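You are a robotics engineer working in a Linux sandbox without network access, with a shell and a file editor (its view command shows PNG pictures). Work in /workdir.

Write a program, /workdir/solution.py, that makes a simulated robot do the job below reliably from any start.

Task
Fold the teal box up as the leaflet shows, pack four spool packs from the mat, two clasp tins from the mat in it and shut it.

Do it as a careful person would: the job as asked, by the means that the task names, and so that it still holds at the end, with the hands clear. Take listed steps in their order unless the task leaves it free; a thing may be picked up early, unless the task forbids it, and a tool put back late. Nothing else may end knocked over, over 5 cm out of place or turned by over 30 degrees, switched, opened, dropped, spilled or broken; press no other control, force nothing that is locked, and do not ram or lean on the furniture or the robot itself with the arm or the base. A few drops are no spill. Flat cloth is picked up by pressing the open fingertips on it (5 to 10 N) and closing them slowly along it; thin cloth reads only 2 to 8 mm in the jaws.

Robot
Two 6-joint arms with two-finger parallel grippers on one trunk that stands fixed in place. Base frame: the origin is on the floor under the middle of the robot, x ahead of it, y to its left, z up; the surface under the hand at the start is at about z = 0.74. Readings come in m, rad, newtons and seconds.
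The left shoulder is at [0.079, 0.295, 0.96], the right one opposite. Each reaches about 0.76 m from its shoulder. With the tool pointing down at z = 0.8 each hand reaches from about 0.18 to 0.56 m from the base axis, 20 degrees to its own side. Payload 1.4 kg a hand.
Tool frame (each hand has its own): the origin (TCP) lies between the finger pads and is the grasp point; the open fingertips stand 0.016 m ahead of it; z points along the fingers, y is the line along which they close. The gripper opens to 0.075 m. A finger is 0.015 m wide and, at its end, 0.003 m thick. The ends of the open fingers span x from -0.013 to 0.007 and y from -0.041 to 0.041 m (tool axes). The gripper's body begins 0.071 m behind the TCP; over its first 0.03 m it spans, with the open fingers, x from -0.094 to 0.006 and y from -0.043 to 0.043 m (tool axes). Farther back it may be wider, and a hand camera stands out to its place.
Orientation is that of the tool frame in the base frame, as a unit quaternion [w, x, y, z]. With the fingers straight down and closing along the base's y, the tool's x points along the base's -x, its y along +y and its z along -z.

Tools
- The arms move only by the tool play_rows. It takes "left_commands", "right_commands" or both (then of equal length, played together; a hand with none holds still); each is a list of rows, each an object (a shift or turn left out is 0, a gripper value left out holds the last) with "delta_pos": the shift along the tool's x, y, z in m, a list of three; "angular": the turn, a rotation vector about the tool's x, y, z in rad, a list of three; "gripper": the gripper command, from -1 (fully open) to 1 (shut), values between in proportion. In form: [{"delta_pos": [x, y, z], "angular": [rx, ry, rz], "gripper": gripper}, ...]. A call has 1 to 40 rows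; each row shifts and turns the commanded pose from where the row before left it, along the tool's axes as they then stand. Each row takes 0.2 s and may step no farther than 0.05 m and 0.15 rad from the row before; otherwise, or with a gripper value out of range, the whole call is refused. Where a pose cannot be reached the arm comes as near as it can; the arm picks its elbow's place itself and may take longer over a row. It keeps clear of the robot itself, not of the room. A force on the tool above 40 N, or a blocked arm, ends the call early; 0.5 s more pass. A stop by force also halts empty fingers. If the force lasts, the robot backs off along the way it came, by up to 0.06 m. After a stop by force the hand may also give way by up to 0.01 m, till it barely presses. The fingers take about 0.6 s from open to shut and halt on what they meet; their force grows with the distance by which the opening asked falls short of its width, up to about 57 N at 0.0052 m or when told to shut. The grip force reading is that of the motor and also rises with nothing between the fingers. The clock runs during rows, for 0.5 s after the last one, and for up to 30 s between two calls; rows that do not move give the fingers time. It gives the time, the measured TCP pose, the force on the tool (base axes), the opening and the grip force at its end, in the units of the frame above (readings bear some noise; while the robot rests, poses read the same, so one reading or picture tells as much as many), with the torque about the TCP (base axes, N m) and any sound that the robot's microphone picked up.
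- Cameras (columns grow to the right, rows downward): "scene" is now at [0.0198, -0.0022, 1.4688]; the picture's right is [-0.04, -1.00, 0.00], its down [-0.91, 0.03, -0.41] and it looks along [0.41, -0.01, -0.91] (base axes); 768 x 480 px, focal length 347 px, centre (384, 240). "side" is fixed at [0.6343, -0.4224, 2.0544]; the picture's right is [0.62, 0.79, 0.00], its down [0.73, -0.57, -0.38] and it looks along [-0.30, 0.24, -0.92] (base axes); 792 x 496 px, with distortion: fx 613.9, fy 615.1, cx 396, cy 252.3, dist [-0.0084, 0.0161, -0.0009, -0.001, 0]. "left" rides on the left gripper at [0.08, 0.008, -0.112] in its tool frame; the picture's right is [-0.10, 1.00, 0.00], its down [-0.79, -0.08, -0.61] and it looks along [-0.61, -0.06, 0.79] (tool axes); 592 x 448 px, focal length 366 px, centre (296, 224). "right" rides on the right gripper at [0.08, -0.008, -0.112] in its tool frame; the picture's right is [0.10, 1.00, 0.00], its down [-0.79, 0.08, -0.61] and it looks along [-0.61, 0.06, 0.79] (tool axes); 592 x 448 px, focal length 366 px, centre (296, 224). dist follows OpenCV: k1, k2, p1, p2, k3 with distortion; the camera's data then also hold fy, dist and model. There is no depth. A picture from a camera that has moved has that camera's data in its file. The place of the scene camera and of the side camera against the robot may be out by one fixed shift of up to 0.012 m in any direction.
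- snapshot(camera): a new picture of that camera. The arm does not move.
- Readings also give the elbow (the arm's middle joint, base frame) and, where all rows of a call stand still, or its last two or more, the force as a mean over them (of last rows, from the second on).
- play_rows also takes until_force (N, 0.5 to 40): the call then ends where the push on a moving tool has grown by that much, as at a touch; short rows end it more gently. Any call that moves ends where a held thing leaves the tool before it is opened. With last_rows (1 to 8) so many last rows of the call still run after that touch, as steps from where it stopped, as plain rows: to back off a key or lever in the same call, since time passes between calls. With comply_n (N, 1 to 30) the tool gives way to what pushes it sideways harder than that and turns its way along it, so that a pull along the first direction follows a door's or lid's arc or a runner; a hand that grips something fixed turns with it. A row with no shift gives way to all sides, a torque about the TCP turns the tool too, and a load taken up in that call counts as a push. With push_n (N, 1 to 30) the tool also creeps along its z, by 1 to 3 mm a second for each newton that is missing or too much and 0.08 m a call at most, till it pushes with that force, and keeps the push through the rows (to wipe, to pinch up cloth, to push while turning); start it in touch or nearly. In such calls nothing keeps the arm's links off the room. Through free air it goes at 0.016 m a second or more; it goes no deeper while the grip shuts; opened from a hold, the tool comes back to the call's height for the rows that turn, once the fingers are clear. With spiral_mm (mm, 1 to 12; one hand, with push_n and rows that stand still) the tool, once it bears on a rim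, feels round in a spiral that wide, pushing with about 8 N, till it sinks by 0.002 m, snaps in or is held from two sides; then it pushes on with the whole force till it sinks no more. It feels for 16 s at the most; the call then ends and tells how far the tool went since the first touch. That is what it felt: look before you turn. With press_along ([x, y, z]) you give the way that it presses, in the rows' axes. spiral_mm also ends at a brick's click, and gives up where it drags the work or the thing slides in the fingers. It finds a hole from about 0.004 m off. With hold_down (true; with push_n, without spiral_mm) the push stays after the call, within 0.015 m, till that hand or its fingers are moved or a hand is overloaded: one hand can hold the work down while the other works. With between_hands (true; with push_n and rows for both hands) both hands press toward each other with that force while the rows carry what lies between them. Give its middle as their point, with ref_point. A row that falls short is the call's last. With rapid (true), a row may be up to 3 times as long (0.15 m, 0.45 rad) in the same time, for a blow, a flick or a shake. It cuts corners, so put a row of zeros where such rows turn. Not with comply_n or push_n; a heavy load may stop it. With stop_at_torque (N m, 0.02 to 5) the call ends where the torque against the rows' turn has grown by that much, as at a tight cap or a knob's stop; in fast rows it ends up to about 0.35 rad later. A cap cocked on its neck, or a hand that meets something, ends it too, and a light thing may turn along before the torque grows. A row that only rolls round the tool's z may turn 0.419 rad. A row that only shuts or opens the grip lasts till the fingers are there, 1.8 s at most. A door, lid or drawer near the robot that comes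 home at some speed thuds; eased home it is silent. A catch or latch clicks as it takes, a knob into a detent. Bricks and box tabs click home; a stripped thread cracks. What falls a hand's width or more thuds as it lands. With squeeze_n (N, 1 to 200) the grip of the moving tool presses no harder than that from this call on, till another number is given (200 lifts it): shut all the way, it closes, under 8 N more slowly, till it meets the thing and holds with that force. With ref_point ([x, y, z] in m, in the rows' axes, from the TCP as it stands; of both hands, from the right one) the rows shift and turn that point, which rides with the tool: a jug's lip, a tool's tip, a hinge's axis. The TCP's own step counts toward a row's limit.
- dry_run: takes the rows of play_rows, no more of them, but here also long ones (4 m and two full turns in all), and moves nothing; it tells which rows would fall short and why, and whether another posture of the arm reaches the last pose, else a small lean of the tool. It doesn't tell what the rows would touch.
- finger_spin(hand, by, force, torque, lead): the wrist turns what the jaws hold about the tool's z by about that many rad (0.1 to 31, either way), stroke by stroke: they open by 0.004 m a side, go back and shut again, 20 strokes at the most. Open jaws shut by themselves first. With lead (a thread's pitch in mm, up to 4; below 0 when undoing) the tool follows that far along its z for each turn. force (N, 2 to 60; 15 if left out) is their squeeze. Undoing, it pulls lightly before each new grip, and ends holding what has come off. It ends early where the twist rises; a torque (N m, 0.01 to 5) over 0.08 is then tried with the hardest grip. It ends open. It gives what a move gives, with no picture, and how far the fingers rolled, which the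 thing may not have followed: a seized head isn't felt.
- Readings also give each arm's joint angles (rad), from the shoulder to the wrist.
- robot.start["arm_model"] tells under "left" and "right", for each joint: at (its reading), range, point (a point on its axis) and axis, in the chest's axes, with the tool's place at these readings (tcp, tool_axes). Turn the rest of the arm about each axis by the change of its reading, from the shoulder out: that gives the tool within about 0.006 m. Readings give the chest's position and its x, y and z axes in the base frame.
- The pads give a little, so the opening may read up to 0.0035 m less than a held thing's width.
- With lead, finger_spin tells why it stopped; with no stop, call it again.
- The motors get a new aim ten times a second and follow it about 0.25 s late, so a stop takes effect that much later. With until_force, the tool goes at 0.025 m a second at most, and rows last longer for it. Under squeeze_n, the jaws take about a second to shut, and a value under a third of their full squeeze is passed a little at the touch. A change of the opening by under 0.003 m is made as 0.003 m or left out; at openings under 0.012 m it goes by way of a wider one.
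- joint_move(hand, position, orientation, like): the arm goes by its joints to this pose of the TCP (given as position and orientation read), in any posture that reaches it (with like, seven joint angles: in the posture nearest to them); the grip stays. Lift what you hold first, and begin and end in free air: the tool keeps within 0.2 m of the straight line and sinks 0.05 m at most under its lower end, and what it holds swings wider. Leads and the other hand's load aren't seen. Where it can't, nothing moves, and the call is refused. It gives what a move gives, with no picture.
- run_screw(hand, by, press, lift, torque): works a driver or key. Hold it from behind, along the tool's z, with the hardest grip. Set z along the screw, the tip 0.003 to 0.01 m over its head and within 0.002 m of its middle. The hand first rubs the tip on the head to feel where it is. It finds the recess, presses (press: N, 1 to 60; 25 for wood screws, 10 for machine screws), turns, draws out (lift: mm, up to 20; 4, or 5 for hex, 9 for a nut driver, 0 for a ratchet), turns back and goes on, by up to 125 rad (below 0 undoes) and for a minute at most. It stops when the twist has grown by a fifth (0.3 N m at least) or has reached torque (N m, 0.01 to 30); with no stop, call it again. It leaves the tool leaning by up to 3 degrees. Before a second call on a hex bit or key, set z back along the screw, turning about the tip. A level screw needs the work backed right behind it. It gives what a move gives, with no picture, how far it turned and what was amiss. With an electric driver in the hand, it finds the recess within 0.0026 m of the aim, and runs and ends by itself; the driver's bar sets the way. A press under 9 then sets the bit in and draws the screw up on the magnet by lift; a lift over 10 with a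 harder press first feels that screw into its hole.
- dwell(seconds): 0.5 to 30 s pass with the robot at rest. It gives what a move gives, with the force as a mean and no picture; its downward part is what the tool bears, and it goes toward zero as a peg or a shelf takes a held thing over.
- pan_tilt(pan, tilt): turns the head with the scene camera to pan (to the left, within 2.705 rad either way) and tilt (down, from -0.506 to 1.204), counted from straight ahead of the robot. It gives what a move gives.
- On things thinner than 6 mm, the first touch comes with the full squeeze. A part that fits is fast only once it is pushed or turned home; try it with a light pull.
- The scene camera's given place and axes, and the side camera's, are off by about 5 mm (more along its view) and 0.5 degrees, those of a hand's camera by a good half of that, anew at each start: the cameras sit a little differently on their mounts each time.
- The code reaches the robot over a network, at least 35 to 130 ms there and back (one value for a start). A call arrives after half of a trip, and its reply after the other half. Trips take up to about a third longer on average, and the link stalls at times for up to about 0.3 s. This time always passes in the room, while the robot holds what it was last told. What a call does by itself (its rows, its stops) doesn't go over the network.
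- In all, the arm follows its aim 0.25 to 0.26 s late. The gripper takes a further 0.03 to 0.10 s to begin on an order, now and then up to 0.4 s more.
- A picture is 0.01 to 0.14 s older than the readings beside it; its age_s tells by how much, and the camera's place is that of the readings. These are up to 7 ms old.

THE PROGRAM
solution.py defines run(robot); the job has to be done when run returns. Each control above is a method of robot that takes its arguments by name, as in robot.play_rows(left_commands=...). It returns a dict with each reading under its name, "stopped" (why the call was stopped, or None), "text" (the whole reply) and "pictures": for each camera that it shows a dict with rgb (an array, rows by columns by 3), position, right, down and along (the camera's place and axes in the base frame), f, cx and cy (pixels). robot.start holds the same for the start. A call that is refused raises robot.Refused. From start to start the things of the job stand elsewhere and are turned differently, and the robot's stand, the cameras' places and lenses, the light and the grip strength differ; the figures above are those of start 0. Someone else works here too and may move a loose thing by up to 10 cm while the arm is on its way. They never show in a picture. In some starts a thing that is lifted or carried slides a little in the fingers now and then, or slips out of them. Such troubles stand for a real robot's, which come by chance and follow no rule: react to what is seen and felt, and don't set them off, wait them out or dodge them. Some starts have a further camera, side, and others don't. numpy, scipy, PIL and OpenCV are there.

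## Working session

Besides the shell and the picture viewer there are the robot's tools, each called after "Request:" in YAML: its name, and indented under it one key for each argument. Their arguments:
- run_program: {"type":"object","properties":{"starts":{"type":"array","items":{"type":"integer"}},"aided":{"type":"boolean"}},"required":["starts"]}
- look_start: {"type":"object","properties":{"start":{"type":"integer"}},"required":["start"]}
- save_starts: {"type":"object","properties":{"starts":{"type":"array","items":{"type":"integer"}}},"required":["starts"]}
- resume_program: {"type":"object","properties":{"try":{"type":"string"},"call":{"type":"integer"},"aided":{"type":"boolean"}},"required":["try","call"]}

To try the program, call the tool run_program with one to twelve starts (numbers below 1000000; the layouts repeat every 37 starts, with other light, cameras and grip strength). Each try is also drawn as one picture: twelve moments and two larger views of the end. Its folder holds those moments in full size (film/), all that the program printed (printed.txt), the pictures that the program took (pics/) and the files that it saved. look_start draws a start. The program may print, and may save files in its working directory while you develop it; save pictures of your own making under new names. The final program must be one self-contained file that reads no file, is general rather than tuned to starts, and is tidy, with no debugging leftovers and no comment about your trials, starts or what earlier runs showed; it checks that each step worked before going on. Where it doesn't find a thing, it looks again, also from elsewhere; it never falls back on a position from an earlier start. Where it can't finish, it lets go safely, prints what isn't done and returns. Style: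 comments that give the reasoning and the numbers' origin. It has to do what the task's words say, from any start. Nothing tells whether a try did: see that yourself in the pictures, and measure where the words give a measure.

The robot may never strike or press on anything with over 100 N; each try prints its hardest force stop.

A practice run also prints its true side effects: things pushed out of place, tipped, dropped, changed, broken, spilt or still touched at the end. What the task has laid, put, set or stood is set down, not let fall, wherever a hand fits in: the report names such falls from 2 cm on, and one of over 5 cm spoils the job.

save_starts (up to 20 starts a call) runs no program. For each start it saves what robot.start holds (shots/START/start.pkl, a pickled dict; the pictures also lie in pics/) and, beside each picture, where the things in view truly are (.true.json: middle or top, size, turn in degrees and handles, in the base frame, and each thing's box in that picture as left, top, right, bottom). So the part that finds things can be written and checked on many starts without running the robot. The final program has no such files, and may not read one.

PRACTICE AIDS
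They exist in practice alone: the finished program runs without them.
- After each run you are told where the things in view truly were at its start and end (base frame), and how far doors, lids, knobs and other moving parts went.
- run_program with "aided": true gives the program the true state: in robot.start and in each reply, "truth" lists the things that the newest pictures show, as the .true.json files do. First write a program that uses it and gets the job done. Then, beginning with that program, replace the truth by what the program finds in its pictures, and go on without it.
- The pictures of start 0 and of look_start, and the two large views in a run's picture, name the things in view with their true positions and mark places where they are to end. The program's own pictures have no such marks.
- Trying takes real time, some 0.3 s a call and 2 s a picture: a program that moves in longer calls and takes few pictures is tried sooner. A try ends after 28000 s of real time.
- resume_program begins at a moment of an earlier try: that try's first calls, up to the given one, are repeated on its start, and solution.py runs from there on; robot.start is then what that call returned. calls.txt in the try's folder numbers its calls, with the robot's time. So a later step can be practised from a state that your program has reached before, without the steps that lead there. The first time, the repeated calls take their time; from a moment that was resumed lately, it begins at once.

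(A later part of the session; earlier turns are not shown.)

```bash
cd /workdir; cat dev/f6.py dev/f7.py dev/f8.py dev/f9.py dev/e40.py dev/e41.py dev/mock.py
```

```text
def ang(b,name): return ([t['now'] for t in b.last['truth'] if t['name']=='teal box '+name]+[0])[0]
OPEN=0.078
def leaned(x,lean): return tool(-UP,x)@Ry(D(-lean))
class Crease:
    def __init__(s,o,e,x,L,lean=0):
        s.o,s.e,s.L=np.array(o),np.array(e),L; s.a=np.cross(e,UP); s.R0=leaned(x,lean); s.sy=np.sign(s.R0[:,1]@e)
    def at(s,d,t,g,N=0,dz=0,cmd=None,k=1,H=0):
        """inner tip d inside the hinge, tilt t (deg), true gap g"""
        R=expm(s.a*D(t))@s.R0; half=R[:,1]*s.sy*g/2; F=-UP*N-s.e*H
        return (s.o-s.e*d+UP*(0.003+dz+0.002*max(0,np.sin(D(t))))+half,R,max(0,(g if cmd is None else cmd)-0.003),np.r_[F,np.cross(-half*k,F)])
    def grip(s,t,r,g=0,N=0):
        """tips astride the panel r from the hinge, the panel along the fingers"""
        R=expm(s.a*D(t))@s.R0; w=UP*np.cos(D(t))-s.e*np.sin(D(t))
        return (s.o+UP*0.0015+w*r,R,g,-N*(w+UP)/2)
    def inner(s,A):
        p,R=A.pose(); g=A.gap_now+0.003; q=p-R[:,1]*s.sy*g/2-s.o
        return -q@s.e,q[2],np.degrees(np.arctan2(R[:,1]@UP*s.sy,R[:,1]@s.e*s.sy)),g
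def tell(b,C,tag,h):
    A=b.arm[h]; d,z,t,g=C.inner(A); print(b.n,tag,'d%.0f z%.0f t%.0f g%.0f/%.0f H%.0f N%.0f'%(d*1000,z*1000,t,g*1000,A.gf,A.F@C.e,A.F[2]),b.truth())
def land(b,h,C,d,g,N,first,up=0,k=0.3):
    A=b.arm[h]; t=-np.degrees(0.003/g)
    if first: b.jgo(**{h:C.at(d,t,g,0,0.03+up)})
    b.go(**{h:C.at(d,t,g,0,0.008)},v=0.01,gv=0.012); e=C.inner(A)[0]-d
    b.go(**{h:[C.at(d-e,t,g,0,-0.004),C.at(d-e,t,g,N,-0.004,k=k)]},v=0.008); return C.inner(A)[0],t
def letgo(b,h,C,N):
    A=b.arm[h]; d,_,t,g=C.inner(A); A.gap=A.gap_now; d=max(d,0)
    b.go(**{h:[C.at(d,t*0.8,min(OPEN,g+0.025),N/3,-0.004),C.at(d+0.004,t*0.5,OPEN,0,0.004),C.at(d+0.008,0,OPEN,0,0.01)]},gv=0.012,w=0.14,squeeze_n=200); tell(b,C,'   off',h)
def crack(b,h,C,first=True,N=19,S=14,H=4,top=15):
    go=lambda x,**kw: b.go(**{h:x},**kw); z=-0.004; g0=min(OPEN,C.L+0.030)
    d,t0=land(b,h,C,g0-C.L-0.006,g0,N,first); cmd=d+C.L-0.012
    go([C.at(d,t0,g0,N,z,k=0.3,cmd=cmd,H=H)]*3,gv=0.005,squeeze_n=S); tell(b,C,'shut',h)
    d,_,_,g=C.inner(b.arm[h]); go([C.at(d,t,g,N,z,cmd=cmd,H=H) for t in np.arange(t0+1,top,1.2)],gv=1,squeeze_n=S); tell(b,C,' crack',h); letgo(b,h,C,N)
def valley(b,h,C,th0,top,first=False,N=14,S=12,H=3):
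    go=lambda x,**kw: b.go(**{h:x},**kw); z=-0.004; out=C.L*np.cos(D(th0)); g0=C.L+0.016
    d,t0=land(b,h,C,0.008,g0,6,first,C.L*np.sin(D(th0))); g=out-0.002; cmd=g-0.002
    go([C.at(0,t0,g+0.003,6,z,k=0.6,H=1),C.at(-0.002,t0,g,N,z,cmd=cmd,H=H)]+[C.at(-0.002,t0,g,N,z,cmd=cmd,H=H)]*2,gv=0.0045,squeeze_n=S); tell(b,C,'shut',h)
    d,_,_,g=C.inner(b.arm[h]); W=[C.at(d,t,g,N,z,cmd=cmd,H=H) for t in np.linspace(t0,top,int(top/3)+2)[1:]]
    go(W+[W[-1]]*8,gv=1,squeeze_n=S); tell(b,C,' valley',h); letgo(b,h,C,N)
def erect(b,h,C,th0,top,first=False,hold=3,dbg=0):
    A=b.arm[h]; go=lambda x,**kw: b.go(**{h:x},**kw); out=C.L*np.cos(D(th0)); o=min(0.026,C.L*np.sin(D(th0))-0.001); z0=C.L*np.sin(D(th0))-0.001-o; g0=out+0.020; t=-2
    if first: b.jgo(**{h:C.at(0.008,t,g0,0,0.03+C.L*np.sin(D(th0)))})
    go(C.at(0.008,t,g0,0,z0+0.008),v=0.01,gv=0.012); e=C.inner(A)[0]-0.008; go(C.at(0.008-e,t,g0,3*(z0==0),z0-0.003),v=0.008)
    W=[]
    for g in np.r_[np.arange(g0-0.004,0.004,-0.0035),0.003]:
        th=max(D(th0),np.arctan2(o,g-0.003)); x=min(C.L*np.cos(th)+0.0015,(out+g)/2+0.002) if th>D(th0) else (out+g)/2+0.001
        W.append(C.at(g-x,t,g,4,C.L*np.sin(th)-o-0.007,k=0))
    for k in range(0,len(W),dbg or 99):
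        go(W[k:k+(dbg or 99)],gv=1,squeeze_n=200); tell(b,C,' erect',h)
    r=C.L-o-0.003; W=[C.grip(t,r,0,4) for t in np.linspace(0,top,int(top/5)+2)]
    go(W+[W[-1]]*int(hold/0.2),w=0.11); tell(b,C,' top',h)
    go([C.grip(top*0.4,r+0.002),C.grip(0,r+0.004,0.04),C.grip(0,C.L+0.025,0.04)],w=0.12,gv=0.012,v=0.02); tell(b,C,'   off',h)
def most(A,C,t1):
    while t1>0 and any(A.solve(*x[:2]) is None for x in(C.at(0,t1+2,0.05),C.grip(t1+2,0.03))): t1-=2
    return t1
def rise(b,h,dz=0.07):
    p,R=b.arm[h].goal; b.go(**{h:(p+UP*dz,R)},v=0.025)
def pin(b,h,p,R,N,gap=0):
    go=lambda x,**kw: b.go(**{h:x},**kw)
    b.jgo(**{h:(p+UP*0.08,R,gap)}); go((p+UP*0.008,R,gap),v=0.012); go([(p-UP*0.004,R,gap),(p-UP*0.004,R,gap,-UP*N)],v=0.008); b.say('pin',h)
def unpin(b,h,up=0.08):
    p,R=b.arm[h].goal; b.go(**{h:[(p,R),(p+UP*up,R)]},v=0.02)
def start(robot):
    b=Bot(robot); cal9(b); b.jgo(left=PARK['left'],right=PARK['right']); b.r.pan_tilt(pan=-0.2,tilt=1.152); b.snap('scene'); b.jgo(right=PARK['right']); return b
def carry(b,h,B,T,side=-1,v=0.0,wall=81,xs=-1):
    A=b.arm[h]; off=0.035/np.tan(D(wall))
    def at(F,z,g,o=0): return (F.p((0.0965+o)*side,v,z),tool(-UP,F.v*xs),g)
    b.jgo(**{h:at(B,0.075,0.05,off)}); b.go(**{h:[at(B,0.03,0.05,off),at(B,0.03,0)]},gv=0.012,squeeze_n=25)
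    b.go(**{h:at(T,0.03,0)},v=0.012,w=0.05); b.go(**{h:[at(T,0.03,0.045,off/2),at(T,0.08,0.045,off/2)]},gv=0.012,squeeze_n=200); b.say('carried',h)
    if type(b.r.r).__name__=='Mock': b.r.r.place(T)
class Ear:
    def __init__(s,B,su,sv,flip,P,Q):
        s.P,s.Q=B.u*su,-B.v*sv; s.o=B.p(0.0965*su,0.083*sv,0.003); s.flip=flip; s.pin=s.o-P*s.P+Q*s.Q
    def at(s,psi,g,N=0,dz=0,cmd=None,H=0):
        e=s.P*np.cos(D(psi))-s.Q*np.sin(D(psi)); a=np.cross(e,UP); t=7; R=expm(a*D(t))@tool(-UP,a*s.flip)@Ry(D(-22)); half=(e*np.cos(D(t))+UP*np.sin(D(t)))*g/2; F=-UP*N-e*H
        return (s.pin+UP*dz+half,R,max(0,(g if cmd is None else cmd)-0.003),np.r_[F,np.cross(-half,F)])
    def tip(s,A):
        p,R=A.pose(); y=R[:,1]*np.sign(R[:,1]@(s.P*0.3-s.Q*0.9)); return p-y*(A.gap_now+0.003)/2
def earpath(P,Q,a0,w=0.021):
    a1=90+np.degrees(np.arctan2(Q,P))-3; out=[]; pin=np.array([-P,Q]); far=lambda a,r:np.array([-r*np.sin(D(a))+0.0015*np.cos(D(a)),-r*np.cos(D(a))-0.0015*np.sin(D(a))])-pin
    r0=max(r for r in np.arange(0.02,0.0405,0.001) if np.hypot(*far(a0,r))<0.074)
    for a in np.linspace(a0,a1,int((a1-a0)/13)+2):
        c=far(a,r0-0.005*min(1,(a-a0)/60)); g=np.sqrt(max(1e-6,c@c-w*w)); psi=np.degrees(np.arctan2(-c[1],c[0])-np.arctan2(w,g))
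        if a>psi or (out and psi<out[-1][0]): psi=min(max(a,out[-1][0]),a1-18); g=(P*np.cos(D(a))+Q*np.sin(D(a))+0.0015-w*abs(np.sin(D(a-psi)))*(a<psi))/np.cos(D(a-psi))
        out.append((psi,g+0.005))
    return [(out[0][0]-16,OPEN)]+out
def ear(b,h,B,su,sv,P,Q,a0=-12,N=17,H=3):
    A=b.arm[h]; go=lambda x,**kw: b.go(**{h:x},**kw); z=-0.004; path=earpath(P,Q,a0); p0,p1=path[0][0],path[-1][0]
    def margin(E):
        Q=[A.solve(*E.at(p,g,0,dz)[:2]) for p,g in path for dz in(0,0.075)]
        return -9 if any(q is None for q in Q) else min(min(q[2]+0.92,(q-QLO).min(),(QHI-q).min()) for q in Q)
    E=max((Ear(B,su,sv,f,P,Q) for f in(1,-1)),key=margin); print('ear',su,sv,E.flip,'%.2f'%margin(E))
    say=lambda t: print(b.n,t,'P%.0f Q%.0f z%.0f'%(-(E.tip(A)-E.o)@E.P*1000,(E.tip(A)-E.o)@E.Q*1000,(E.tip(A)-E.o)[2]*1000),'g%.0f/%.0f'%(A.gap_now*1000,A.gf),A.F.round(),b.truth())
    b.jgo(**{h:E.at(p0,OPEN,0,0.075)}); go(E.at(p0,OPEN,0,0.008),v=0.012); e=E.tip(A)-E.pin; e[2]=0; E.pin=E.pin-e
    go([E.at(p0,OPEN,0,z),E.at(p0,OPEN,N,z)],v=0.008); E.pin=E.pin+e*0.5
    go([E.at(p,g,N,z,H=H) for p,g in path[1:6]],w=0.11,gv=0.008); say('half')
    go([E.at(p,g,N,z,H=H) for p,g in path[6:]]+[E.at(*path[-1],N,z,cmd=0.003,H=H)]*20,w=0.11,gv=0.008,squeeze_n=12); say('held')
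    A.gap=A.gap_now; go([E.at(p1,0.05,N/2,z),E.at(p1,0.07,0,0.005),E.at(p1,0.07,0,0.08)],gv=0.012,v=0.02,squeeze_n=200); say('off')
def bend(b,h,C,th0,top,hold=5,r=0.026,N=6):
    go=lambda x,**kw: b.go(**{h:x},**kw); t0=0
    b.jgo(**{h:C.grip(t0/2,C.L+0.025,0.04)}); go([C.grip(t0/2,r,0.04),C.grip(t0/2,r,0)],gv=0.012)
    W=[C.grip(t,r,0,N) for t in np.linspace(0,top,int(top/5)+2)]; go(W+[W[-1]]*int(hold/0.2),w=0.11); tell(b,C,' top',h)
    go([C.grip(top*0.5,r,0,N/2),C.grip(0,r+0.002),C.grip(0,r+0.004,0.04),C.grip(0,C.L+0.025,0.04)],w=0.12,gv=0.012,v=0.02); tell(b,C,'   off',h)
def begin(robot,run,n):
    np.set_printoptions(precision=4,suppress=True,linewidth=200)
    mock=type(robot).__name__=='Mock'
    if mock or not run: return start(robot),mock
    b=Bot(robot); cal9(b); b.load(run,n); return b,mock
def two(C,I,O,Fi=(0,0),Fo=(0,0),cmd=None,t=None):
    """inner and outer fingertip, and the force that each is to give, as (outward, up) from the hinge"""
    I,O=np.array(I),np.array(O); d=O-I; g=np.hypot(*d); R=expm(C.a*(np.arctan2(d[1],d[0]) if t is None else D(t)))@C.R0; V=lambda x:C.e*x[0]+UP*x[1]
    return (C.o+V((I+O)/2),R,max(0,(g if cmd is None else cmd)-0.003),np.r_[V(Fi)+V(Fo),np.cross(V(d/2),V(Fo)-V(Fi))])
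def cs(a): return np.array([np.cos(D(a)),np.sin(D(a))])
HZ=np.array([0,0.0015])
def tips(C,A):
    p,R=A.pose(); y=R[:,1]*C.sy*(A.gap_now+0.003)/2; return [np.array([(x-C.o)@C.e,(x-C.o)[2]]) for x in(p-y,p+y)]
def tell2(b,C,tag,h):
    A=b.arm[h]; I,O=tips(C,A); print(b.n,tag,'I%.0f,%.0f O%.0f,%.0f /%.0f H%.0f N%.0f'%(*I*1000,*O*1000,A.gf,A.F@C.e,A.F[2]),'gap%.0f'%(1000*apart(hull('left',b.L.qcmd),hull('right',b.R.qcmd))),b.truth())
def hoist(b,h,C,iw,top=55,M=0.22):
    go=lambda x,**kw: b.go(**{h:x},**kw)
    def at(th,t,r,g,k=0):
        c=HZ+0.0598*cs(th); m=c+r*cs(90+t); return two(C,m-cs(t)*g/2,m+cs(t)*g/2,*[k*M/0.12*cs(th+90)]*2)
    t0=iw-90; b.jgo(**{h:at(0,t0,0.085,0.045)}); go([at(0,t0,0.02,0.045),at(0,t0,0.02,0.003),at(0,t0,0.02,0.003)],gv=0.01,squeeze_n=30); tell2(b,C,'grip',h)
    W=[at(th,t0+th*0.4,0.02,0.003,1) for th in np.linspace(0,top,10)]; go(W+[W[-1]]*8); tell2(b,C,'hoist',h)
    t1=t0+top*0.4; go([at(top*0.4,t1,0.02,0.003),at(top*0.4,t1,0.02,0.045),at(top*0.4,t1,0.075,0.045)],gv=0.012,squeeze_n=200); tell2(b,C,'  off',h)
def tuck(b,h,C,th0,M=0.22,T=-50,rest=75,FW=89,Lf=0.0598):
    A=b.arm[h]; go=lambda x,**kw: b.go(**{h:x},**kw)
    def under(th,r,k=1,dF=0):
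        O=HZ+r*cs(th)+0.0015*cs(th-90); return two(C,O-OPEN*cs(T),O,Fo=k*M/r*cs(th+90)+dF)
    c=HZ+Lf*cs(th0); O=np.array([c[0]+0.012,max(0.006,c[1]-0.02)]); far=lambda O:two(C,O-OPEN*cs(T),O)
    b.jgo(**{h:far(O+[0.03,0.09])}); go([far(O+[0.02,0.03]),far(O),far(O-[0.03,0])]); tell2(b,C,'under',h)
    go([under(th,0.044) for th in np.linspace(max(40,th0+10),FW,7)]); tell2(b,C,'raise',h); dF=np.zeros(2)
    for Bs in((100,),(90,),(80,),(68,),(55,),(40,),(25,),(12,),(2,)):
        W=[]
        for al in Bs:
            be=FW-al; top=HZ+(Lf-0.003*(al<30))*cs(FW)+0.0015*(al<30)*cs(FW+90); I=top-0.030*cs(be)+0.0015*cs(90+be); t=np.interp(be,(-20,0,30,60,90),(T,-42,-27,-14,-3))
            n=cs(FW-90); O=I+cs(t)*((HZ-I)@n+0.0015)/(cs(t)@n)
            Fi=M*np.clip((180-al-rest)/60,0,1)/0.030*cs(be-90); Fo=max(0,(M-(I[0]*Fi[1]-I[1]*Fi[0]))/O[1]); W.append(two(C,I,O,Fi,-Fo*n+dF))
        go(W,gv=0.007); tell2(b,C,'tuck%d (%.0f,%.0f %.0f,%.0f) dF%s'%(al,*I*1000,*O*1000,dF.round(1)),h)
        I1,O1=tips(C,A); dF=dF+[0.0,0.2]*((I+O)-(I1+O1))/2*1000; dF=dF.clip(-5,5)
    go([W[-1][:2]+(0,np.r_[-C.e*4-UP*4])]*5); tell2(b,C,'squeeze',h); p,R=W[-1][:2]; b.snap(h)
    go([(p,R,0.035),(p+UP*0.07,R,0.035)],gv=0.01); tell2(b,C,'  off',h); b.snap(h)
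def flatten(b,h,C,th0,top,tmax,first=True,N=17,hold=4,dbg=0):
    A=b.arm[h]; go=lambda x,**kw: b.go(**{h:x},**kw); z=-0.004; out=C.L*np.cos(D(th0)); d=min(C.L+0.002,OPEN-0.006-out); g0=min(OPEN,d+out+0.012)
    if first: b.jgo(**{h:C.at(d,0,g0,0,0.025+C.L)})
    go(C.at(d,0,g0,0,0.008),v=0.01,gv=0.012); e=C.inner(A)[0]-d; go([C.at(d-e,2,g0,0,z),C.at(d-e,2,g0,N,z)],v=0.008); d=C.inner(A)[0]; tell(b,C,'down',h)
    W=[]; I=np.array([-d,0.004]); r0=d*np.sin(D(tmax)); dz=np.array([0,z])
    for th in np.r_[np.linspace(th0,90+tmax,int((90+tmax-th0)/7)+2),np.linspace(90+tmax,top,8)[1:]]:
        if th<=90+tmax:
            t=np.interp(th,(th0,max(100,th0+25)),(2,tmax)); O=I+cs(t)*((HZ+C.L*cs(th)-I)@cs(t)+0.0015); k=(th-th0)/(90+tmax-th0); Fo=5*k*cs(th+90)*[0.4,1]
        else:
            k=(th-90-tmax)/(top-90-tmax); O=HZ+(r0-0.003*k)*cs(th)+0.0015*cs(th-90); Fo=np.array([-2*(1-k),-2.5-9*min(1,2*k)])
        W.append(two(C,I+dz,O+dz,(0,-N-Fo[1]),Fo))
    for k in range(0,len(W),dbg or 99):
        go(W[k:k+(dbg or 99)],gv=0.008,squeeze_n=25); tell(b,C,' sweep',h)
    go([W[-1]]*int(hold/0.2)); tell(b,C,' top%.0f'%top,h); letgo(b,h,C,N); rise(b,h,C.L+0.01)
def brace(b,h,C,N=16,d=0.055):
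    go=lambda x,**kw: b.go(**{h:x},**kw); A=b.arm[h]
    b.jgo(**{h:C.at(d-0.004,0,OPEN,0,0.085)}); go(C.at(d-0.004,0,OPEN,0,0.008),v=0.012); go([C.at(d-0.004,3,OPEN,0,-0.004),C.at(d-0.004,3,OPEN,N,-0.004)],v=0.008)
    d,_,t,_=C.inner(A); go(C.at(d,3,d+0.003,N,-0.004)); tell(b,C,'brace',h)
def earpose(B,su,sv,th,ph,flip,lean,g=0,dz=0,M=0):
    w=B.u*su*np.cos(D(th))+UP*np.sin(D(th)); n=-B.u*su*np.sin(D(th))+UP*np.cos(D(th)); d=B.v*sv*np.cos(D(ph))+n*np.sin(D(ph)); t=-B.v*sv*np.sin(D(ph))+n*np.cos(D(ph))
    r=0.05 if flip>0 else 0.043; R=tool(-w,d*flip)@Ry(D(-lean))
    return (B.p(0.0965*su,0.083*sv,0.0015)+w*(0.029+dz)+d*r,R,g,np.r_[t*0,np.cross(d,t)*M])
def slack(A,P):
    Q=[A.solve(*p[:2]) for p in P]
    return -9 if any(q is None for q in Q) else min(min(q[2]+0.92,(q-QLO).min(),(QHI-q).min()) for q in Q)
def stand(b,B,spots,P):
    """where the left hand can pin the blank, clear of the right arm at the poses P"""
    H=[hull('right',b.R.solve(*p[:2])) for p in P]; best=None
    for u,v in spots:
        p=B.p(u,v,0.003); rad=p-BASE['left']; a=np.arctan2(rad[1],rad[0])
        for tilt in(10,20,30,40):
            for da in(-40,0,40):
                R=Rz(a+D(da))@leaned([-1,0,0],tilt); qs=[b.L.solve(p+UP*z,R) for z in(-0.03,0.08)]
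                if any(q is None for q in qs): continue
                s=min(0.05,min(apart(hull('left',qs[0]),x) for x in H))+min(0.3,qs[1][2]+0.92)*0.05-tilt*2e-4-abs(da)*2e-5
                if best is None or s>best[0]: best=(s,p,R,(u,v,tilt,da))
    print('stand',best[0],best[3]); return best[1],best[2]
def twist(b,B,su,sv,th0,ph0,top=152,hold=5):
    h='right'; A=b.R; go=lambda x,**kw: b.go(right=x,**kw); th=87
    def path(f,l,p0): return [earpose(B,su,sv,th0,p0,f,l,0.04,0.045),earpose(B,su,sv,th0,p0,f,l,0.04)]+[earpose(B,su,sv,th,p,f,l) for p in np.linspace(p0,top,6)]+[earpose(B,su,sv,th,90,f,l,0.03,0.045)]
    f,l,p0=max(((f,l,p0) for f in(1,-1) for l in(0,10,20) for p0 in(ph0,ph0+12)),key=lambda k:min(0.15,slack(A,path(*k)))+k[1]*1e-4*k[0]-k[2]*1e-5); P=path(f,l,p0); print('ear',su,sv,f,l,p0,slack(A,P))
    p,R=stand(b,B,[(u,v) for u in(-0.06,0,0.06) for v in((0.12,0.17) if sv<0 else (0.175,))],P)
    if np.linalg.norm(b.L.goal[0][:2]-p[:2])>0.01:
        if b.L.wr.any(): unpin(b,'left')
        b.jgo(left=PARK['left'])
        b.jgo(right=P[0]); pin(b,'left',p,R,11)
    else: b.jgo(right=P[0])
    go([P[1],P[1][:2]+(0,),P[1][:2]+(0,)],gv=0.012,squeeze_n=200); b.say('grip',h)
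    W=[earpose(B,su,sv,th,p,f,l,M=0.25) for p in np.linspace(p0,top,int((top-p0)/6)+2)[1:]]
    k=len(W)//3; go(W[:k],w=0.12); b.say('third',h); go(W[k:]+[W[-1]]*int(hold/0.2),w=0.12); b.say('top',h)
    go([earpose(B,su,sv,th,p,f,l) for p in np.linspace(top,90,8)]+[earpose(B,su,sv,th,90,f,l,0.025),earpose(B,su,sv,th,90,f,l,0.025,0.045)],w=0.14,gv=0.012); b.say('off',h)
def tuck(b,h,C,th0,M=0.22,T=-50,rest=70,Lf=0.0598):
    A=b.arm[h]; go=lambda x,**kw: b.go(**{h:x},**kw)
    def under(th,r,k=1,dF=0):
        O=HZ+r*cs(th)+0.0015*cs(th-90); return two(C,O-OPEN*cs(T),O,Fo=k*M/r*cs(th+90)+dF)
    c=HZ+Lf*cs(th0); O=np.array([c[0]+0.012,max(0.006,c[1]-0.02)]); far=lambda O:two(C,O-OPEN*cs(T),O)
    b.jgo(**{h:far(O+[0.03,0.09])}); go([far(O+[0.02,0.03]),far(O),far(O-[0.03,0])]); tell2(b,C,'under',h)
    go([under(th,0.044) for th in np.linspace(max(40,th0+10),80,7)]); tell2(b,C,'raise',h); dF=np.zeros(2)
    for al,FW in((105,80),(92,81),(80,82),(68,83),(55,85),(40,87),(25,89),(12,90),(2,90)):
        be=FW-al; top=HZ+(Lf-0.003*(al<30))*cs(FW)+0.0015*(al<30)*cs(FW+90); I=top-0.032*cs(be)+0.0015*cs(90+be); t=np.interp(be,(-20,0,30,60,90),(T,-42,-27,-14,-3))
        n=cs(FW-90); O=I+cs(t)*((HZ-I)@n+0.0015)/(cs(t)@n)
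        Fi=M*np.clip((180-al-rest)/50,0,1)/0.030*cs(be-90); Fo=max(0,(0.8*M-(I[0]*Fi[1]-I[1]*Fi[0]))/O[1])
        W=two(C,I,O,Fi,-Fo*n+dF); go(W,gv=0.007); tell2(b,C,'tuck%d (%.0f,%.0f %.0f,%.0f) dF%s'%(al,*I*1000,*O*1000,dF.round(1)),h)
        I1,O1=tips(C,A); dF=(dF+[0.15,0.15]*((I+O)-(I1+O1))/2*1000).clip(-5,5)
    go([W[:2]+(0,np.r_[-C.e*3-UP*4])]*5,squeeze_n=200); tell2(b,C,'squeeze',h); p,R=W[:2]; b.snap(h)
    go([(p,R,0,-UP*f-C.e*3) for f in(8,12,16,20,20)]); tell2(b,C,'press',h)
    go([(p,R,0),(p,R,0.035),(p+UP*0.07,R,0.035)],gv=0.01); tell2(b,C,'  off',h); b.snap(h)
def hoist(b,h,C,iw,top=55,M=0.2):
    go=lambda x,**kw: b.go(**{h:x},**kw)
    def at(th,t,r,g,k=0):
        c=HZ+0.0531*cs(th); m=c+r*cs(90+t); return two(C,m-cs(t)*g/2,m+cs(t)*g/2,*[k*M/0.12*cs(th+90)]*2)
    t0=iw-90; r=0.027; b.jgo(**{h:at(0,t0,0.09,0.045)}); go([at(0,t0,r,0.045),at(0,t0,r,0.003),at(0,t0,r,0.003)],gv=0.01,squeeze_n=30); tell2(b,C,'grip',h)
    W=[at(th,t0+th*0.5,r,0.003,1) for th in np.linspace(0,top,10)]; go(W+[W[-1]]*8); tell2(b,C,'hoist',h)
    t1=t0+top*0.5; go([at(top*0.45,t1,r,0.003),at(top*0.45,t1,r,0.045),at(top*0.45,t1,0.08,0.045)],gv=0.012,squeeze_n=200); tell2(b,C,'  off',h)
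def tuck(b,h,C,th0,free,M=0.18,T=-50,Lf=0.0598):
    A=b.arm[h]; go=lambda x,**kw: b.go(**{h:x},**kw)
    def under(th,r):
        O=HZ+r*cs(th)+0.0015*cs(th-90); return two(C,O-OPEN*cs(T),O,Fo=(-M/r*np.sin(D(th)),0))
    c=HZ+Lf*cs(th0); O=np.array([c[0]+0.012,max(0.006,c[1]-0.02)]); far=lambda O:two(C,O-OPEN*cs(T),O)
    b.jgo(**{h:far(O+[0.03,0.09])}); go([far(O+[0.02,0.03]),far(O),far(O-[0.03,0])]); tell2(b,C,'under',h)
    go([under(th,0.042) for th in np.linspace(max(40,th0+10),86,7)]); tell2(b,C,'raise',h); dz=0
    for be,FW,f in((-25,87,0),(-12,87,1),(0,88,3),(18,89,4),(36,90,4),(55,90,5),(72,90,6)):
        top=HZ+Lf*cs(FW)+np.clip((be-50)/38,0,1)*np.array([-0.005,-0.003]); I=top-np.interp(be,(0,56),(0.034,0.042))*cs(be)+0.0015*cs(90+be); t=np.interp(be,(-25,0,30,60,90),(T,-42,-30,-16,-3))
        n=cs(FW-90); O=I+cs(t)*((HZ-I)@n+0.0015)/(cs(t)@n); Fi=f*cs(be-90); Fo=max(0,(M-(I[0]*Fi[1]-I[1]*Fi[0]))/max(0.03,O[1]))
        W=two(C,I,O,Fi,-Fo*n*np.interp(be,(0,55),(1,0.7))+[0,dz]); go(W,gv=0.007); tell2(b,C,'tuck%d (%.0f,%.0f %.0f,%.0f) dz%.1f'%(be,*I*1000,*O*1000,dz),h)
        dz=np.clip(dz+150*(O-tips(C,A)[1])[1],-6,2)
    p,R=A.pose(); go([(p,R,W[2],-UP*3)]*2); tell2(b,C,'ease',h); free()
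    W=two(C,(-0.010,0.019),(0.001,0.019),cmd=0.003); go([W[:3]+(-UP*3,)]*5,squeeze_n=200); tell2(b,C,'squeeze',h)
    p,R=A.pose(); go([(p,R,0,-UP*3)]*3); tell2(b,C,'ease',h)
def seat(b,B,u=0.05):
    l,Rl=b.L.goal; Rl=Rl@Ry(D(-9)); b.go(left=[(l,b.L.goal[1],0.018,-UP*2),(l,Rl,0.018,-UP*2)],gv=0.02,squeeze_n=200); b.say('open','left'); b.go(left=[(l,Rl,0,-UP*2)]*8,squeeze_n=6); b.say('light','left'); B=true_frame(b)
    p=B.p(u,0.0865-0.005,0.06); best=None; HL=hull('left',b.L.qcmd)
    for a in (-120,-105,-90,-75,-60,60,75,90,105,120):
     for l_ in(0,14,25,35):
      for t in(0,8,16):
        R=expm(B.v*D(t))@Rz(B.a+D(a))@leaned([-1,0,0],l_); q=[b.R.solve(p+UP*z,R) for z in(-0.06,0,0.03)]
        if any(x is None for x in q) or not -0.35<R[:,2]@B.v<0.1: continue
        s=min(apart(HL,hull('right',x)) for x in q)
        if best is None or s>best[0]: best=(s,a,l_,t,R)
    print(best[:4]); R=best[4]; p=p+R[:,0]*0.003
    b.jgo(right=(p+UP*0.05-B.v*0.12,R,0)); b.go(right=[(p+UP*0.03,R,0),(p+UP*0.006,R,0)],v=0.012); e=b.R.pose()[0]-p; e[2]=0; p=p-e
    b.go(right=[(p-UP*0.002,R,0),(p-UP*0.002,R,0,-UP*6)],v=0.008); b.say('touch','right')
    for f in(12,17,21,25,29,33):
        b.go(right=[(p-UP*0.004,R,0,-UP*f)]*4); b.say('press%d'%f,'right')
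    b.go(right=[(p,R,0),(p+UP*0.03,R,0),(p+UP*0.05-B.v*0.12,R,0)]); b.say('pressed','right')
    b.go(left=[(l,Rl,0.075),(l+UP*0.08,Rl,0.075)],gv=0.01,squeeze_n=200); b.say('off','left')
def handover(b,CR,CL,top=56,N=17,S=12,H=3,T=-50,M=0.26,G=0.025):
    go=lambda x,**kw: b.go(right=x,**kw); z=-0.004; C=CR; g0=OPEN
    at=lambda O,F=(0,0):two(CL,O-G*cs(T),np.array(O),Fo=F)
    def under(th,k=1):
        O=HZ+0.0577*cs(th)+0.0015*cs(th-90)-0.013*cs(max(th,90+T)); return at(O,k*M/0.055*cs(th+90))
    b.jgo(left=at(np.array([0.12,0.07]))); b.jgo(right=C.at(0.01,0,g0,0,0.08))
    d,t0=land(b,'right',C,g0-C.L-0.007,g0,N,False); cmd=C.L+0.003
    go([C.at(d,t0,g0,N,z,k=0.3,cmd=cmd,H=H)]*3,gv=0.005,squeeze_n=S); tell(b,C,'shut','right')
    d,_,_,g=C.inner(b.R); go([C.at(d,t,g,N,z,cmd=cmd,H=H) for t in np.arange(t0+1,17,1.5)],gv=1,squeeze_n=S); tell(b,C,' crack','right')
    b.go(left=[at(np.array([0.075,0.02])),at(np.array([0.066,0.006]))]); tell2(b,CL,'down','left')
    b.go(left=[at(np.array([0.052,0.006])),under(20,0),under(24,0.7)],v=0.008); tell2(b,CL,'under','left')
    d,_,t,g=C.inner(b.R); b.go(right=C.at(d+0.003,17,g+0.007,N,z,H=1),left=under(30),squeeze_n=200,v=0.008,gv=1); tell2(b,CL,'take','left'); tell(b,C,' pin','right')
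    for a in(43,top):
        b.go(left=[under(x,1.1) for x in np.linspace(a-10,a,3)]); tell2(b,CL,'sweep%d'%a,'left')
    b.go(left=[under(top,1.1)]*15); b.go(left=[under(45,0.5),under(25,0),at(np.array([0.075,0.012])),at(np.array([0.12,0.10]))]); tell2(b,CL,'off','left')
    d=C.inner(b.R)[0]; go([C.at(d,0,OPEN,0,0.002),C.at(d,0,OPEN,0,0.05)])
def hoist(b,h,C,iw,top=60,M=0.22):
    go=lambda x,**kw: b.go(**{h:x},**kw)
    def at(th,t,r,g,k=0):
        c=HZ+0.0531*cs(th); m=c+r*cs(90+t); return two(C,m-cs(t)*g/2,m+cs(t)*g/2,*[k*M/0.106*cs(th+90)]*2)
    t0=iw-90; r=0.032; b.jgo(**{h:at(0,t0,0.095,0.045)}); go([at(0,t0,r,0.045),at(0,t0,r,0.003),at(0,t0,r,0.003)],gv=0.01,squeeze_n=30); tell2(b,C,'grip',h)
    W=[at(th,t0+th*0.3,r,0.003,1) for th in np.linspace(0,top,10)]; go(W+[W[-1]]*8); tell2(b,C,'hoist',h)
    t1=t0+top*0.3; go([at(top*0.45,t1,r,0.003),at(top*0.45,t1,r,0.045),at(top*0.45,t1,0.085,0.045)],gv=0.012,squeeze_n=200); tell2(b,C,'  off',h)
def unbrace(b,h,C):
    d=C.inner(b.arm[h])[0]; R=C.R0@Ry(D(-8)); p=C.at(d,0,OPEN,0,0.004)[0]; b.go(**{h:[C.at(d,0,OPEN,0,-0.002),(p,R,OPEN),(p+UP*0.07-R[:,2]*[1,1,0]*0.03,R,OPEN),(p+UP*0.08-R[:,2]*[1,1,0]*0.15,R,OPEN)]},gv=0.012); b.say('unbraced',h)
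def tuck(b,h,C,th0,M=0.2,T=-50):
    A=b.arm[h]; go=lambda x,**kw: b.go(**{h:x},**kw); dF=np.zeros(2)
    far=lambda O,F=(0,0):two(C,O-OPEN*cs(T),O,Fo=F)
    tip=lambda th:HZ+0.0531*cs(th)+0.0015*cs(th-90)-0.012*cs(max(th,90+T))
    O=tip(th0)-[0,0.008]; O[1]=max(0.006,O[1])
    b.jgo(**{h:far(O+[0.06,0.09])}); go([far(O+[0.05,0.03]),far(O+[0.03,0]),far(O)]); tell2(b,C,'under',h)
    for a0,a1 in((th0,70),(70,86)):
        go([far(tip(th),M/0.045*cs(th+90)+dF) for th in np.linspace(a0,a1,4)[1:]]); tell2(b,C,'raise (%.0f,%.0f) %s'%(*tip(a1)*1000,dF.round(1)),h)
        dF=np.clip(dF+150*(tip(a1)-tips(C,A)[1]),-3,3)
    dz=dF[1]
    for be,FW,f in((-30,87,0),(-15,87,1),(0,88,3),(15,89,6),(30,90,7),(45,90,7),(60,90,7),(75,90,7)):
        top=HZ+0.0531*cs(FW)-0.0067*cs(min(be,5)); I=top-np.interp(be,(0,56),(0.030,0.034))*cs(be)+0.0015*cs(90+be); t=np.interp(be,(-25,0,30,60,90),(T,-36,-24,-12,-3))
        n=cs(FW-90); O=I+cs(t)*((HZ-I)@n+0.0015)/(cs(t)@n); Fi=f*cs(be-90); Fo=max(0,(M-(I[0]*Fi[1]-I[1]*Fi[0]))/max(0.03,O[1]))
        W=two(C,I,O,Fi,-Fo*n*np.interp(be,(0,55),(1,0.7))+[0,dz]); go(W,gv=0.007); tell2(b,C,'tuck%d (%.0f,%.0f %.0f,%.0f) dz%.1f'%(be,*I*1000,*O*1000,dz),h)
        dz=np.clip(dz+150*(O-tips(C,A)[1])[1],-6,3)
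    p,R=A.pose(); go([(p,R,W[2],-UP*3)]*2); tell2(b,C,'ease',h)
    W=two(C,(-0.010,0.019),(0.001,0.019),cmd=0.003); go([W[:3]+(-UP*3,)]*5,squeeze_n=200); tell2(b,C,'squeeze',h); b.snap(h)
    p,R=W[:2]; go([(p,R,0.075),(p+UP*0.08,R,0.075)],gv=0.008); tell2(b,C,'off',h); b.snap(h)

def over(b,h,C,a0,T=-50,r=0.044):
    A=b.arm[h]; go=lambda x,**kw: b.go(**{h:x},**kw); dF=np.zeros(2)
    at=lambda O,F=(0,0),g=0.003:two(C,O-g*cs(T),np.array(O),Fo=F)
    def tip(fw,al): return HZ+0.0531*cs(fw)+0.0577*cs(fw+al)+0.004*cs(fw+al-90)-(0.0577-r)*cs(max(fw+al,90+T))
    O=np.array([tip(0,a0)[0],0.006]); b.jgo(**{h:at(O+[0.06,0.08],g=0.025)}); go([at(O+[0.04,0.01],g=0.025),at(O+[0.025,0],g=0.025),at(O,g=0.025)]); tell2(b,C,'under',h)
    fw0,al0=0,a0
    for fw,al,f in((15,a0+18,4),(40,a0+20,3.5),(65,a0+20,3.5),(88,a0+20,3.5),(90,60,5),(90,80,6),(90,97,6),(90,108,6.5)):
        go([at(tip(x,y),f*cs(x+y+90)+dF,0.025 if x<30 else 0.003) for x,y in zip(np.linspace(fw0,fw,4)[1:],np.linspace(al0,al,4)[1:])],gv=0.01); fw0,al0=fw,al
        tell2(b,C,'over (%.0f,%.0f) %s'%(*tip(fw,al)*1000,dF.round(1)),h); dF=np.clip(dF+120*(tip(fw,al)-tips(C,A)[1]),-2,2)
    go([at(tip(fw,al),f*cs(fw+al+90)+dF)]*15); tell2(b,C,'held',h)
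    go([at(tip(88,70),3*cs(250)),at(tip(70,60),2*cs(220)),at(tip(50,52)),at(tip(50,52)+[0.04,0.03])]); tell2(b,C,'off',h)
def run(robot):
    b,mock=begin(robot,'070',237); h='right'; A=b.R
    if mock: b.r.r.place(Frame(0.400,-0.223,D(9)))
    else: unpin(b,'left')
    b.jgo(left=PARK['left'])
    tot=lambda: ang(b,'inner wall')+ang(b,'wall top')
    b.jgo(right=(b.R.goal[0]+UP*0.02,b.R.goal[1]))
    carry(b,'right',true_frame(b),Frame(0.39,-0.15,D(5)),wall=81); B=true_frame(b)
    handover(b,Crease(B.p(-0.02,0.1396,0),B.v,-B.u,0.0577,20),Crease(B.p(0.052,0.1396,0),B.v,-B.u,0.0606,0)); a=tot(); rise(b,h,0.04); B=true_frame(b)
    C=Crease(B.p(-0.0965,-0.035,0),-B.u,-B.v,0.053,24); brace(b,'right',C)
    def front(u=0): B=true_frame(b); return Crease(B.p(u,0.0865,0),B.v,-B.u,0.0598,20)
    over(b,'left',front(-0.02),a or 22)
    tuck(b,'left',front(),ang(b,'front wall') or 50)
    unbrace(b,'right',C); b.jgo(right=PARK['right'],left=PARK['left']); b.snap('scene'); b.jgo(right=PARK['right']); print(b.n,b.truth())
def finish(b,h,C):
    A=b.arm[h]; go=lambda x,**kw: b.go(**{h:x},**kw)
    for I,t,Fi in(((-0.030,0.018),-10,(5,-3)),((-0.031,0.010),-4,(4,-3))):
        I=np.array(I); O=I+cs(t)*(0.0015-I[0])/cs(t)[0]; W=two(C,I,O,Fi,(-4,0)); go(W,gv=0.007,v=0.006); tell2(b,C,'down',h)
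    I,O=tips(C,A); b.dp=1
    for g in(0.024,0.019,0.015,0.012,0.009,0.003,0.003,0.009,0.012,0.015,0.009,0.003,0.018):
        W=two(C,(O[0]-max(g,0.01),0.009),(O[0],0.009),cmd=g); go([W[:3]+(-UP*3,)]*3,squeeze_n=200); tell2(b,C,'squeeze%d %.1f'%(g*1000,A.gap_now*1000),h)
        if g==0.012: print(b.last.get('text'))
    p,R=W[:2]; go([(p,R,0.05),(p+UP*0.09,R,0.05)],gv=0.006); tell2(b,C,'off',h)
    for k in range(3):
        b.last=b.r.dwell(seconds=20); print(b.truth())
def run(robot):
    b,mock=begin(robot,'083',285); h='right'; A=b.R
    if mock: b.r.r.place(Frame(0.390,-0.150,D(4)))
    B=true_frame(b); C=Crease(B.p(-0.0965,-0.035,0),-B.u,-B.v,0.053,24)
    def front(u=0): B=true_frame(b); return Crease(B.p(u,0.0865,0),B.v,-B.u,0.0598,20)
    if mock: brace(b,'right',C); b.jgo(left=two(front(),(-0.034,0.029),(0,0.018)))
    F=front(); unbrace(b,'right',C); finish(b,'left',F)
# kinematic stand-in for the robot: catches unreachable poses and typos before a real try
import sys,pickle,json,glob,copy,numpy as np
ns={}; exec(open('/workdir/dev/k0.py').read(),ns)
class Mock:
    class Refused(Exception): pass
    def __init__(s,n):
        s.start=pickle.load(open(f'/workdir/shots/{n}/start.pkl','rb')); th={}
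        for f in glob.glob(f'/workdir/shots/{n}/pics/*.true.json'):
            for t in json.load(open(f))['things']: th[t['name'],tuple(t.get('centre',t.get('top',[])))]=t
        s.start['truth']=list(th.values()); s.r=dict(s.start); s.n=0; s.rows=0
        s.pose={h:[np.array(s.r[h+'_position']),ns['quat_R'](s.r[h+'_orientation'])] for h in('left','right')}
    def play_rows(s,**kw):
        s.n+=1
        for h in('left','right'):
            for row in kw.get(h+'_commands') or []:
                p,R=s.pose[h]; s.pose[h]=[p+R@row['delta_pos'],R@ns['expm'](row['angular'])]; s.r[h+'_finger_gap']=(1-row['gripper'])*0.0375
            p,R=s.pose[h]; q=ns['ik'](h,p,R); k=1 if h=='right' else -1
            s.r[h+'_position']=p.tolist(); s.r[h+'_orientation']=np.roll(ns['Rot'].from_matrix(R).as_quat(),1).tolist()
            s.r[h+'_joint angles']=[k*q[0],q[1],0,q[2]+np.pi/2,q[3],-k*q[4]+np.pi/2,k*q[5]]
        s.r['stopped']=None; s.r['pictures']={}; return dict(s.r)
    def place(s,T):
        for t in s.start['truth']:
            if t['name']=='teal box': t['centre']=list(T.o); t['yaw']=np.degrees(T.a)+180
    def snapshot(s,camera): return {'pictures':s.start['pictures']}
    def pan_tilt(s,**k): return dict(s.r)
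    def dwell(s,**k): return dict(s.r)
if __name__=='__main__':
    import runpy,os; os.makedirs('/tmp/mock',exist_ok=True); os.chdir('/tmp/mock')
    m=Mock(int(sys.argv[1])); G={}; exec(compile(open('/workdir/solution.py').read().replace('+s.bias+push','+s.bias').replace('FRIC=np.array(','FRIC=0*np.array('),'solution.py','exec'),G); G['run'](m); print('calls',m.n)
```

```bash
cd /workdir; ls runs/086_start9/ | grep -v state; ls runs/086_start9/film; cat dev/m0.py dev/mon.py
```

```text
calls.txt
film
film.png
printed.txt
solution.py
00_751s.png
01_751s.png
02_751s.png
03_806s.png
04_806s.png
05_806s.png
06_806s.png
07_806s.png
08_806s.png
09_848s.png
10_848s.png
11_848s.png
exec(open('/workdir/dev/k0.py').read())
np.set_printoptions(precision=4,suppress=True,linewidth=200)
HALF=np.array([(0.0355,0.1973),(0.038,0.2002),(0.069,0.2002),(0.071,0.1973),(0.0906,0.1973),(0.0935,0.1463),(0.0935,0.1400),(0.098,0.1400),(0.098,0.092),(0.0965,0.0845),(0.0995,0.0845),(0.0995,0.1424),(0.1375,0.1424),(0.1475,0.124),(0.1475,0.0835),(0.1495,0.0835),
 (0.1495,-0.0835),(0.1475,-0.0835),(0.1475,-0.124),(0.1375,-0.1424),(0.0995,-0.1424),(0.0995,-0.0845),(0.0965,-0.0845),(0.0965,-0.14),(0.093,-0.14),(0.093,-0.146),(0.101,-0.1474),(0.110,-0.153),(0.1194,-0.164),(0.1367,-0.1946),(0.1367,-0.2778),(0.093,-0.295),(0.093,-0.303),(0.0876,-0.303),(0.0757,-0.3473)])
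OUT=np.vstack([HALF,HALF[::-1]*[-1,1]])
SLOTS=[np.array([(s*0.035,0.0772),(s*0.0715,0.0772),(s*0.0715,0.082),(s*0.035,0.082)])[::-s] for s in (1,-1)]
def cam_R(c): return np.array([c['right'],c['down'],c['along']]).T
def project(c,P,R=None,t=None):
    R=cam_R(c) if R is None else R; t=c['position'] if t is None else t
    X=(P-t)@R; z=np.maximum(X[...,2],1e-3); return np.stack([c['cx']-0.5+c['f']*X[...,0]/z,c['cy']-0.5+c['f']*X[...,1]/z],-1)
def tealness(rgb):
    a=rgb.astype(np.float32); return (a[...,1]+a[...,2])/2-a[...,0]
def toworld(uv,pose,z=0.743):
    c,s=np.cos(pose[2]),np.sin(pose[2]); return np.c_[pose[0]+c*uv[:,0]-s*uv[:,1],pose[1]+s*uv[:,0]+c*uv[:,1],np.full(len(uv),z)]
def samples(polys,step=0.004):
    P=[];N=[];I=[]
    for k,poly in enumerate(polys):
        for i in range(len(poly)):
            a,b=poly[i],poly[(i+1)%len(poly)]; L=np.linalg.norm(b-a); n=int(L/step)
            for j in range(n):
                P.append(a+(b-a)*(j+.5)/n); d=(b-a)/L; N.append([-d[1],d[0]]); I.append((k,i))
    return np.array(P),np.array(N),np.array(I)
def search(T,V,px,nrm,rng,thr=8):
    s=np.arange(-rng-3,rng+3.01,0.5); X=px[:,None]+nrm[:,None]*s[None,:,None]; X=X.astype(np.float32)
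    t=cv2.remap(T,X[...,0],X[...,1],cv2.INTER_LINEAR,borderValue=np.nan); v=cv2.remap(V,X[...,0],X[...,1],cv2.INTER_LINEAR)
    g=np.nan_to_num(t[:,4:-8]-t[:,8:-4],nan=0); g=np.where(v[:,12:]>0,g,0); ss=s[6:-6]
    k=np.argmax(g*np.exp(-(ss/rng)**2*0.5),1).clip(1,len(ss)-2); i=np.arange(len(k)); a,b,c=g[i,k-1],g[i,k],g[i,k+1]
    off=ss[k]+0.5*np.clip(0.5*(a-c)/np.minimum(a-2*b+c,-1e-6),-1,1)
    return off,b>thr
def fitcam(c,pose,P2,N2,R=None,t=None,ranges=(40,40,25,15,8,4,3,3)):
    T=cv2.GaussianBlur(tealness(c['rgb']),(0,0),0.7); V=((c['rgb'][...,0]>95)|(T>15)).astype(np.float32)
    R=cam_R(c) if R is None else R; u,_,vt=np.linalg.svd(R); R=u@vt; t=c['position'].copy() if t is None else t
    P=toworld(P2,pose); Pn=toworld(P2+N2*1e-4,pose); Pt=toworld(P2+N2[:,::-1]*[1,-1]*1e-4,pose); x=np.zeros(6); R0,t0=R,t
    for rg in ranges:
        px=project(c,P,R,t); tn=project(c,Pt,R,t)-px; n=tn[:,::-1]*[1,-1]; n/=np.linalg.norm(n,axis=1)[:,None]; n*=np.sign(((project(c,Pn,R,t)-px)*n).sum(1))[:,None]
        off,ok=search(T,V,px.clip(-1000,2000),n,rg); ok&=((P-t)@R)[:,2]>0.02
        tg=px+n*off[:,None]
        for it in range(5):
            f=lambda x:((project(c,P,R0@expm(x[:3]),t0+x[3:])-tg)*n).sum(1)
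            r=f(x); J=np.array([(f(x+np.eye(6)[i]*1e-5)-r)/1e-5 for i in range(6)]).T
            sg=max(0.5,rg/4); w=ok/(1+(r/sg)**2)/sg**2*0.2; L=np.diag(1/np.array([.06]*3+[.015]*3)**2)
            Hh=J.T@(J*w[:,None])+L; x=x-np.linalg.solve(Hh,J.T@(w*r)+L@x)
        R,t=R0@expm(x[:3]),t0+x[3:]
    r=f(x); return R,t,r,ok,np.linalg.inv(Hh),tg
import sys,glob,cv2,numpy as np
# usage: mon.py run cam(s) [first last] [cols] -> view/a.png
run=glob.glob(f'/workdir/runs/{sys.argv[1]}*')[0]; cams=sys.argv[2].split(',')
a,b=(int(sys.argv[3]),int(sys.argv[4])) if len(sys.argv)>4 else (1,9999); cols=int(sys.argv[5]) if len(sys.argv)>5 else 3
fs=[f for f in sorted(glob.glob(run+'/pics/*.png')) if f.split('_')[-1][:-4] in cams and a<=int(f.split('/')[-1].split('_')[0])<=b]
w=min(592,1776//cols); h=int(w*448/592); ims=[]
for f in fs:
    im=cv2.imread(f)
    if 'scene' in f: im=im[110:362,218:551]
    if 'side' in f: im=im[150:440,240:623]
    im=cv2.resize(im,(w,h),interpolation=cv2.INTER_CUBIC if im.shape[1]<w else cv2.INTER_AREA); cv2.putText(im,f.split('/')[-1][:-4],(3,16),0,0.55,(0,255,255),2); ims.append(im)
while len(ims)%cols: ims.append(ims[0]*0)
cv2.imwrite('/workdir/view/a.png',np.vstack([np.hstack(ims[i:i+cols]) for i in range(0,len(ims),cols)])); print(len(fs))
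```

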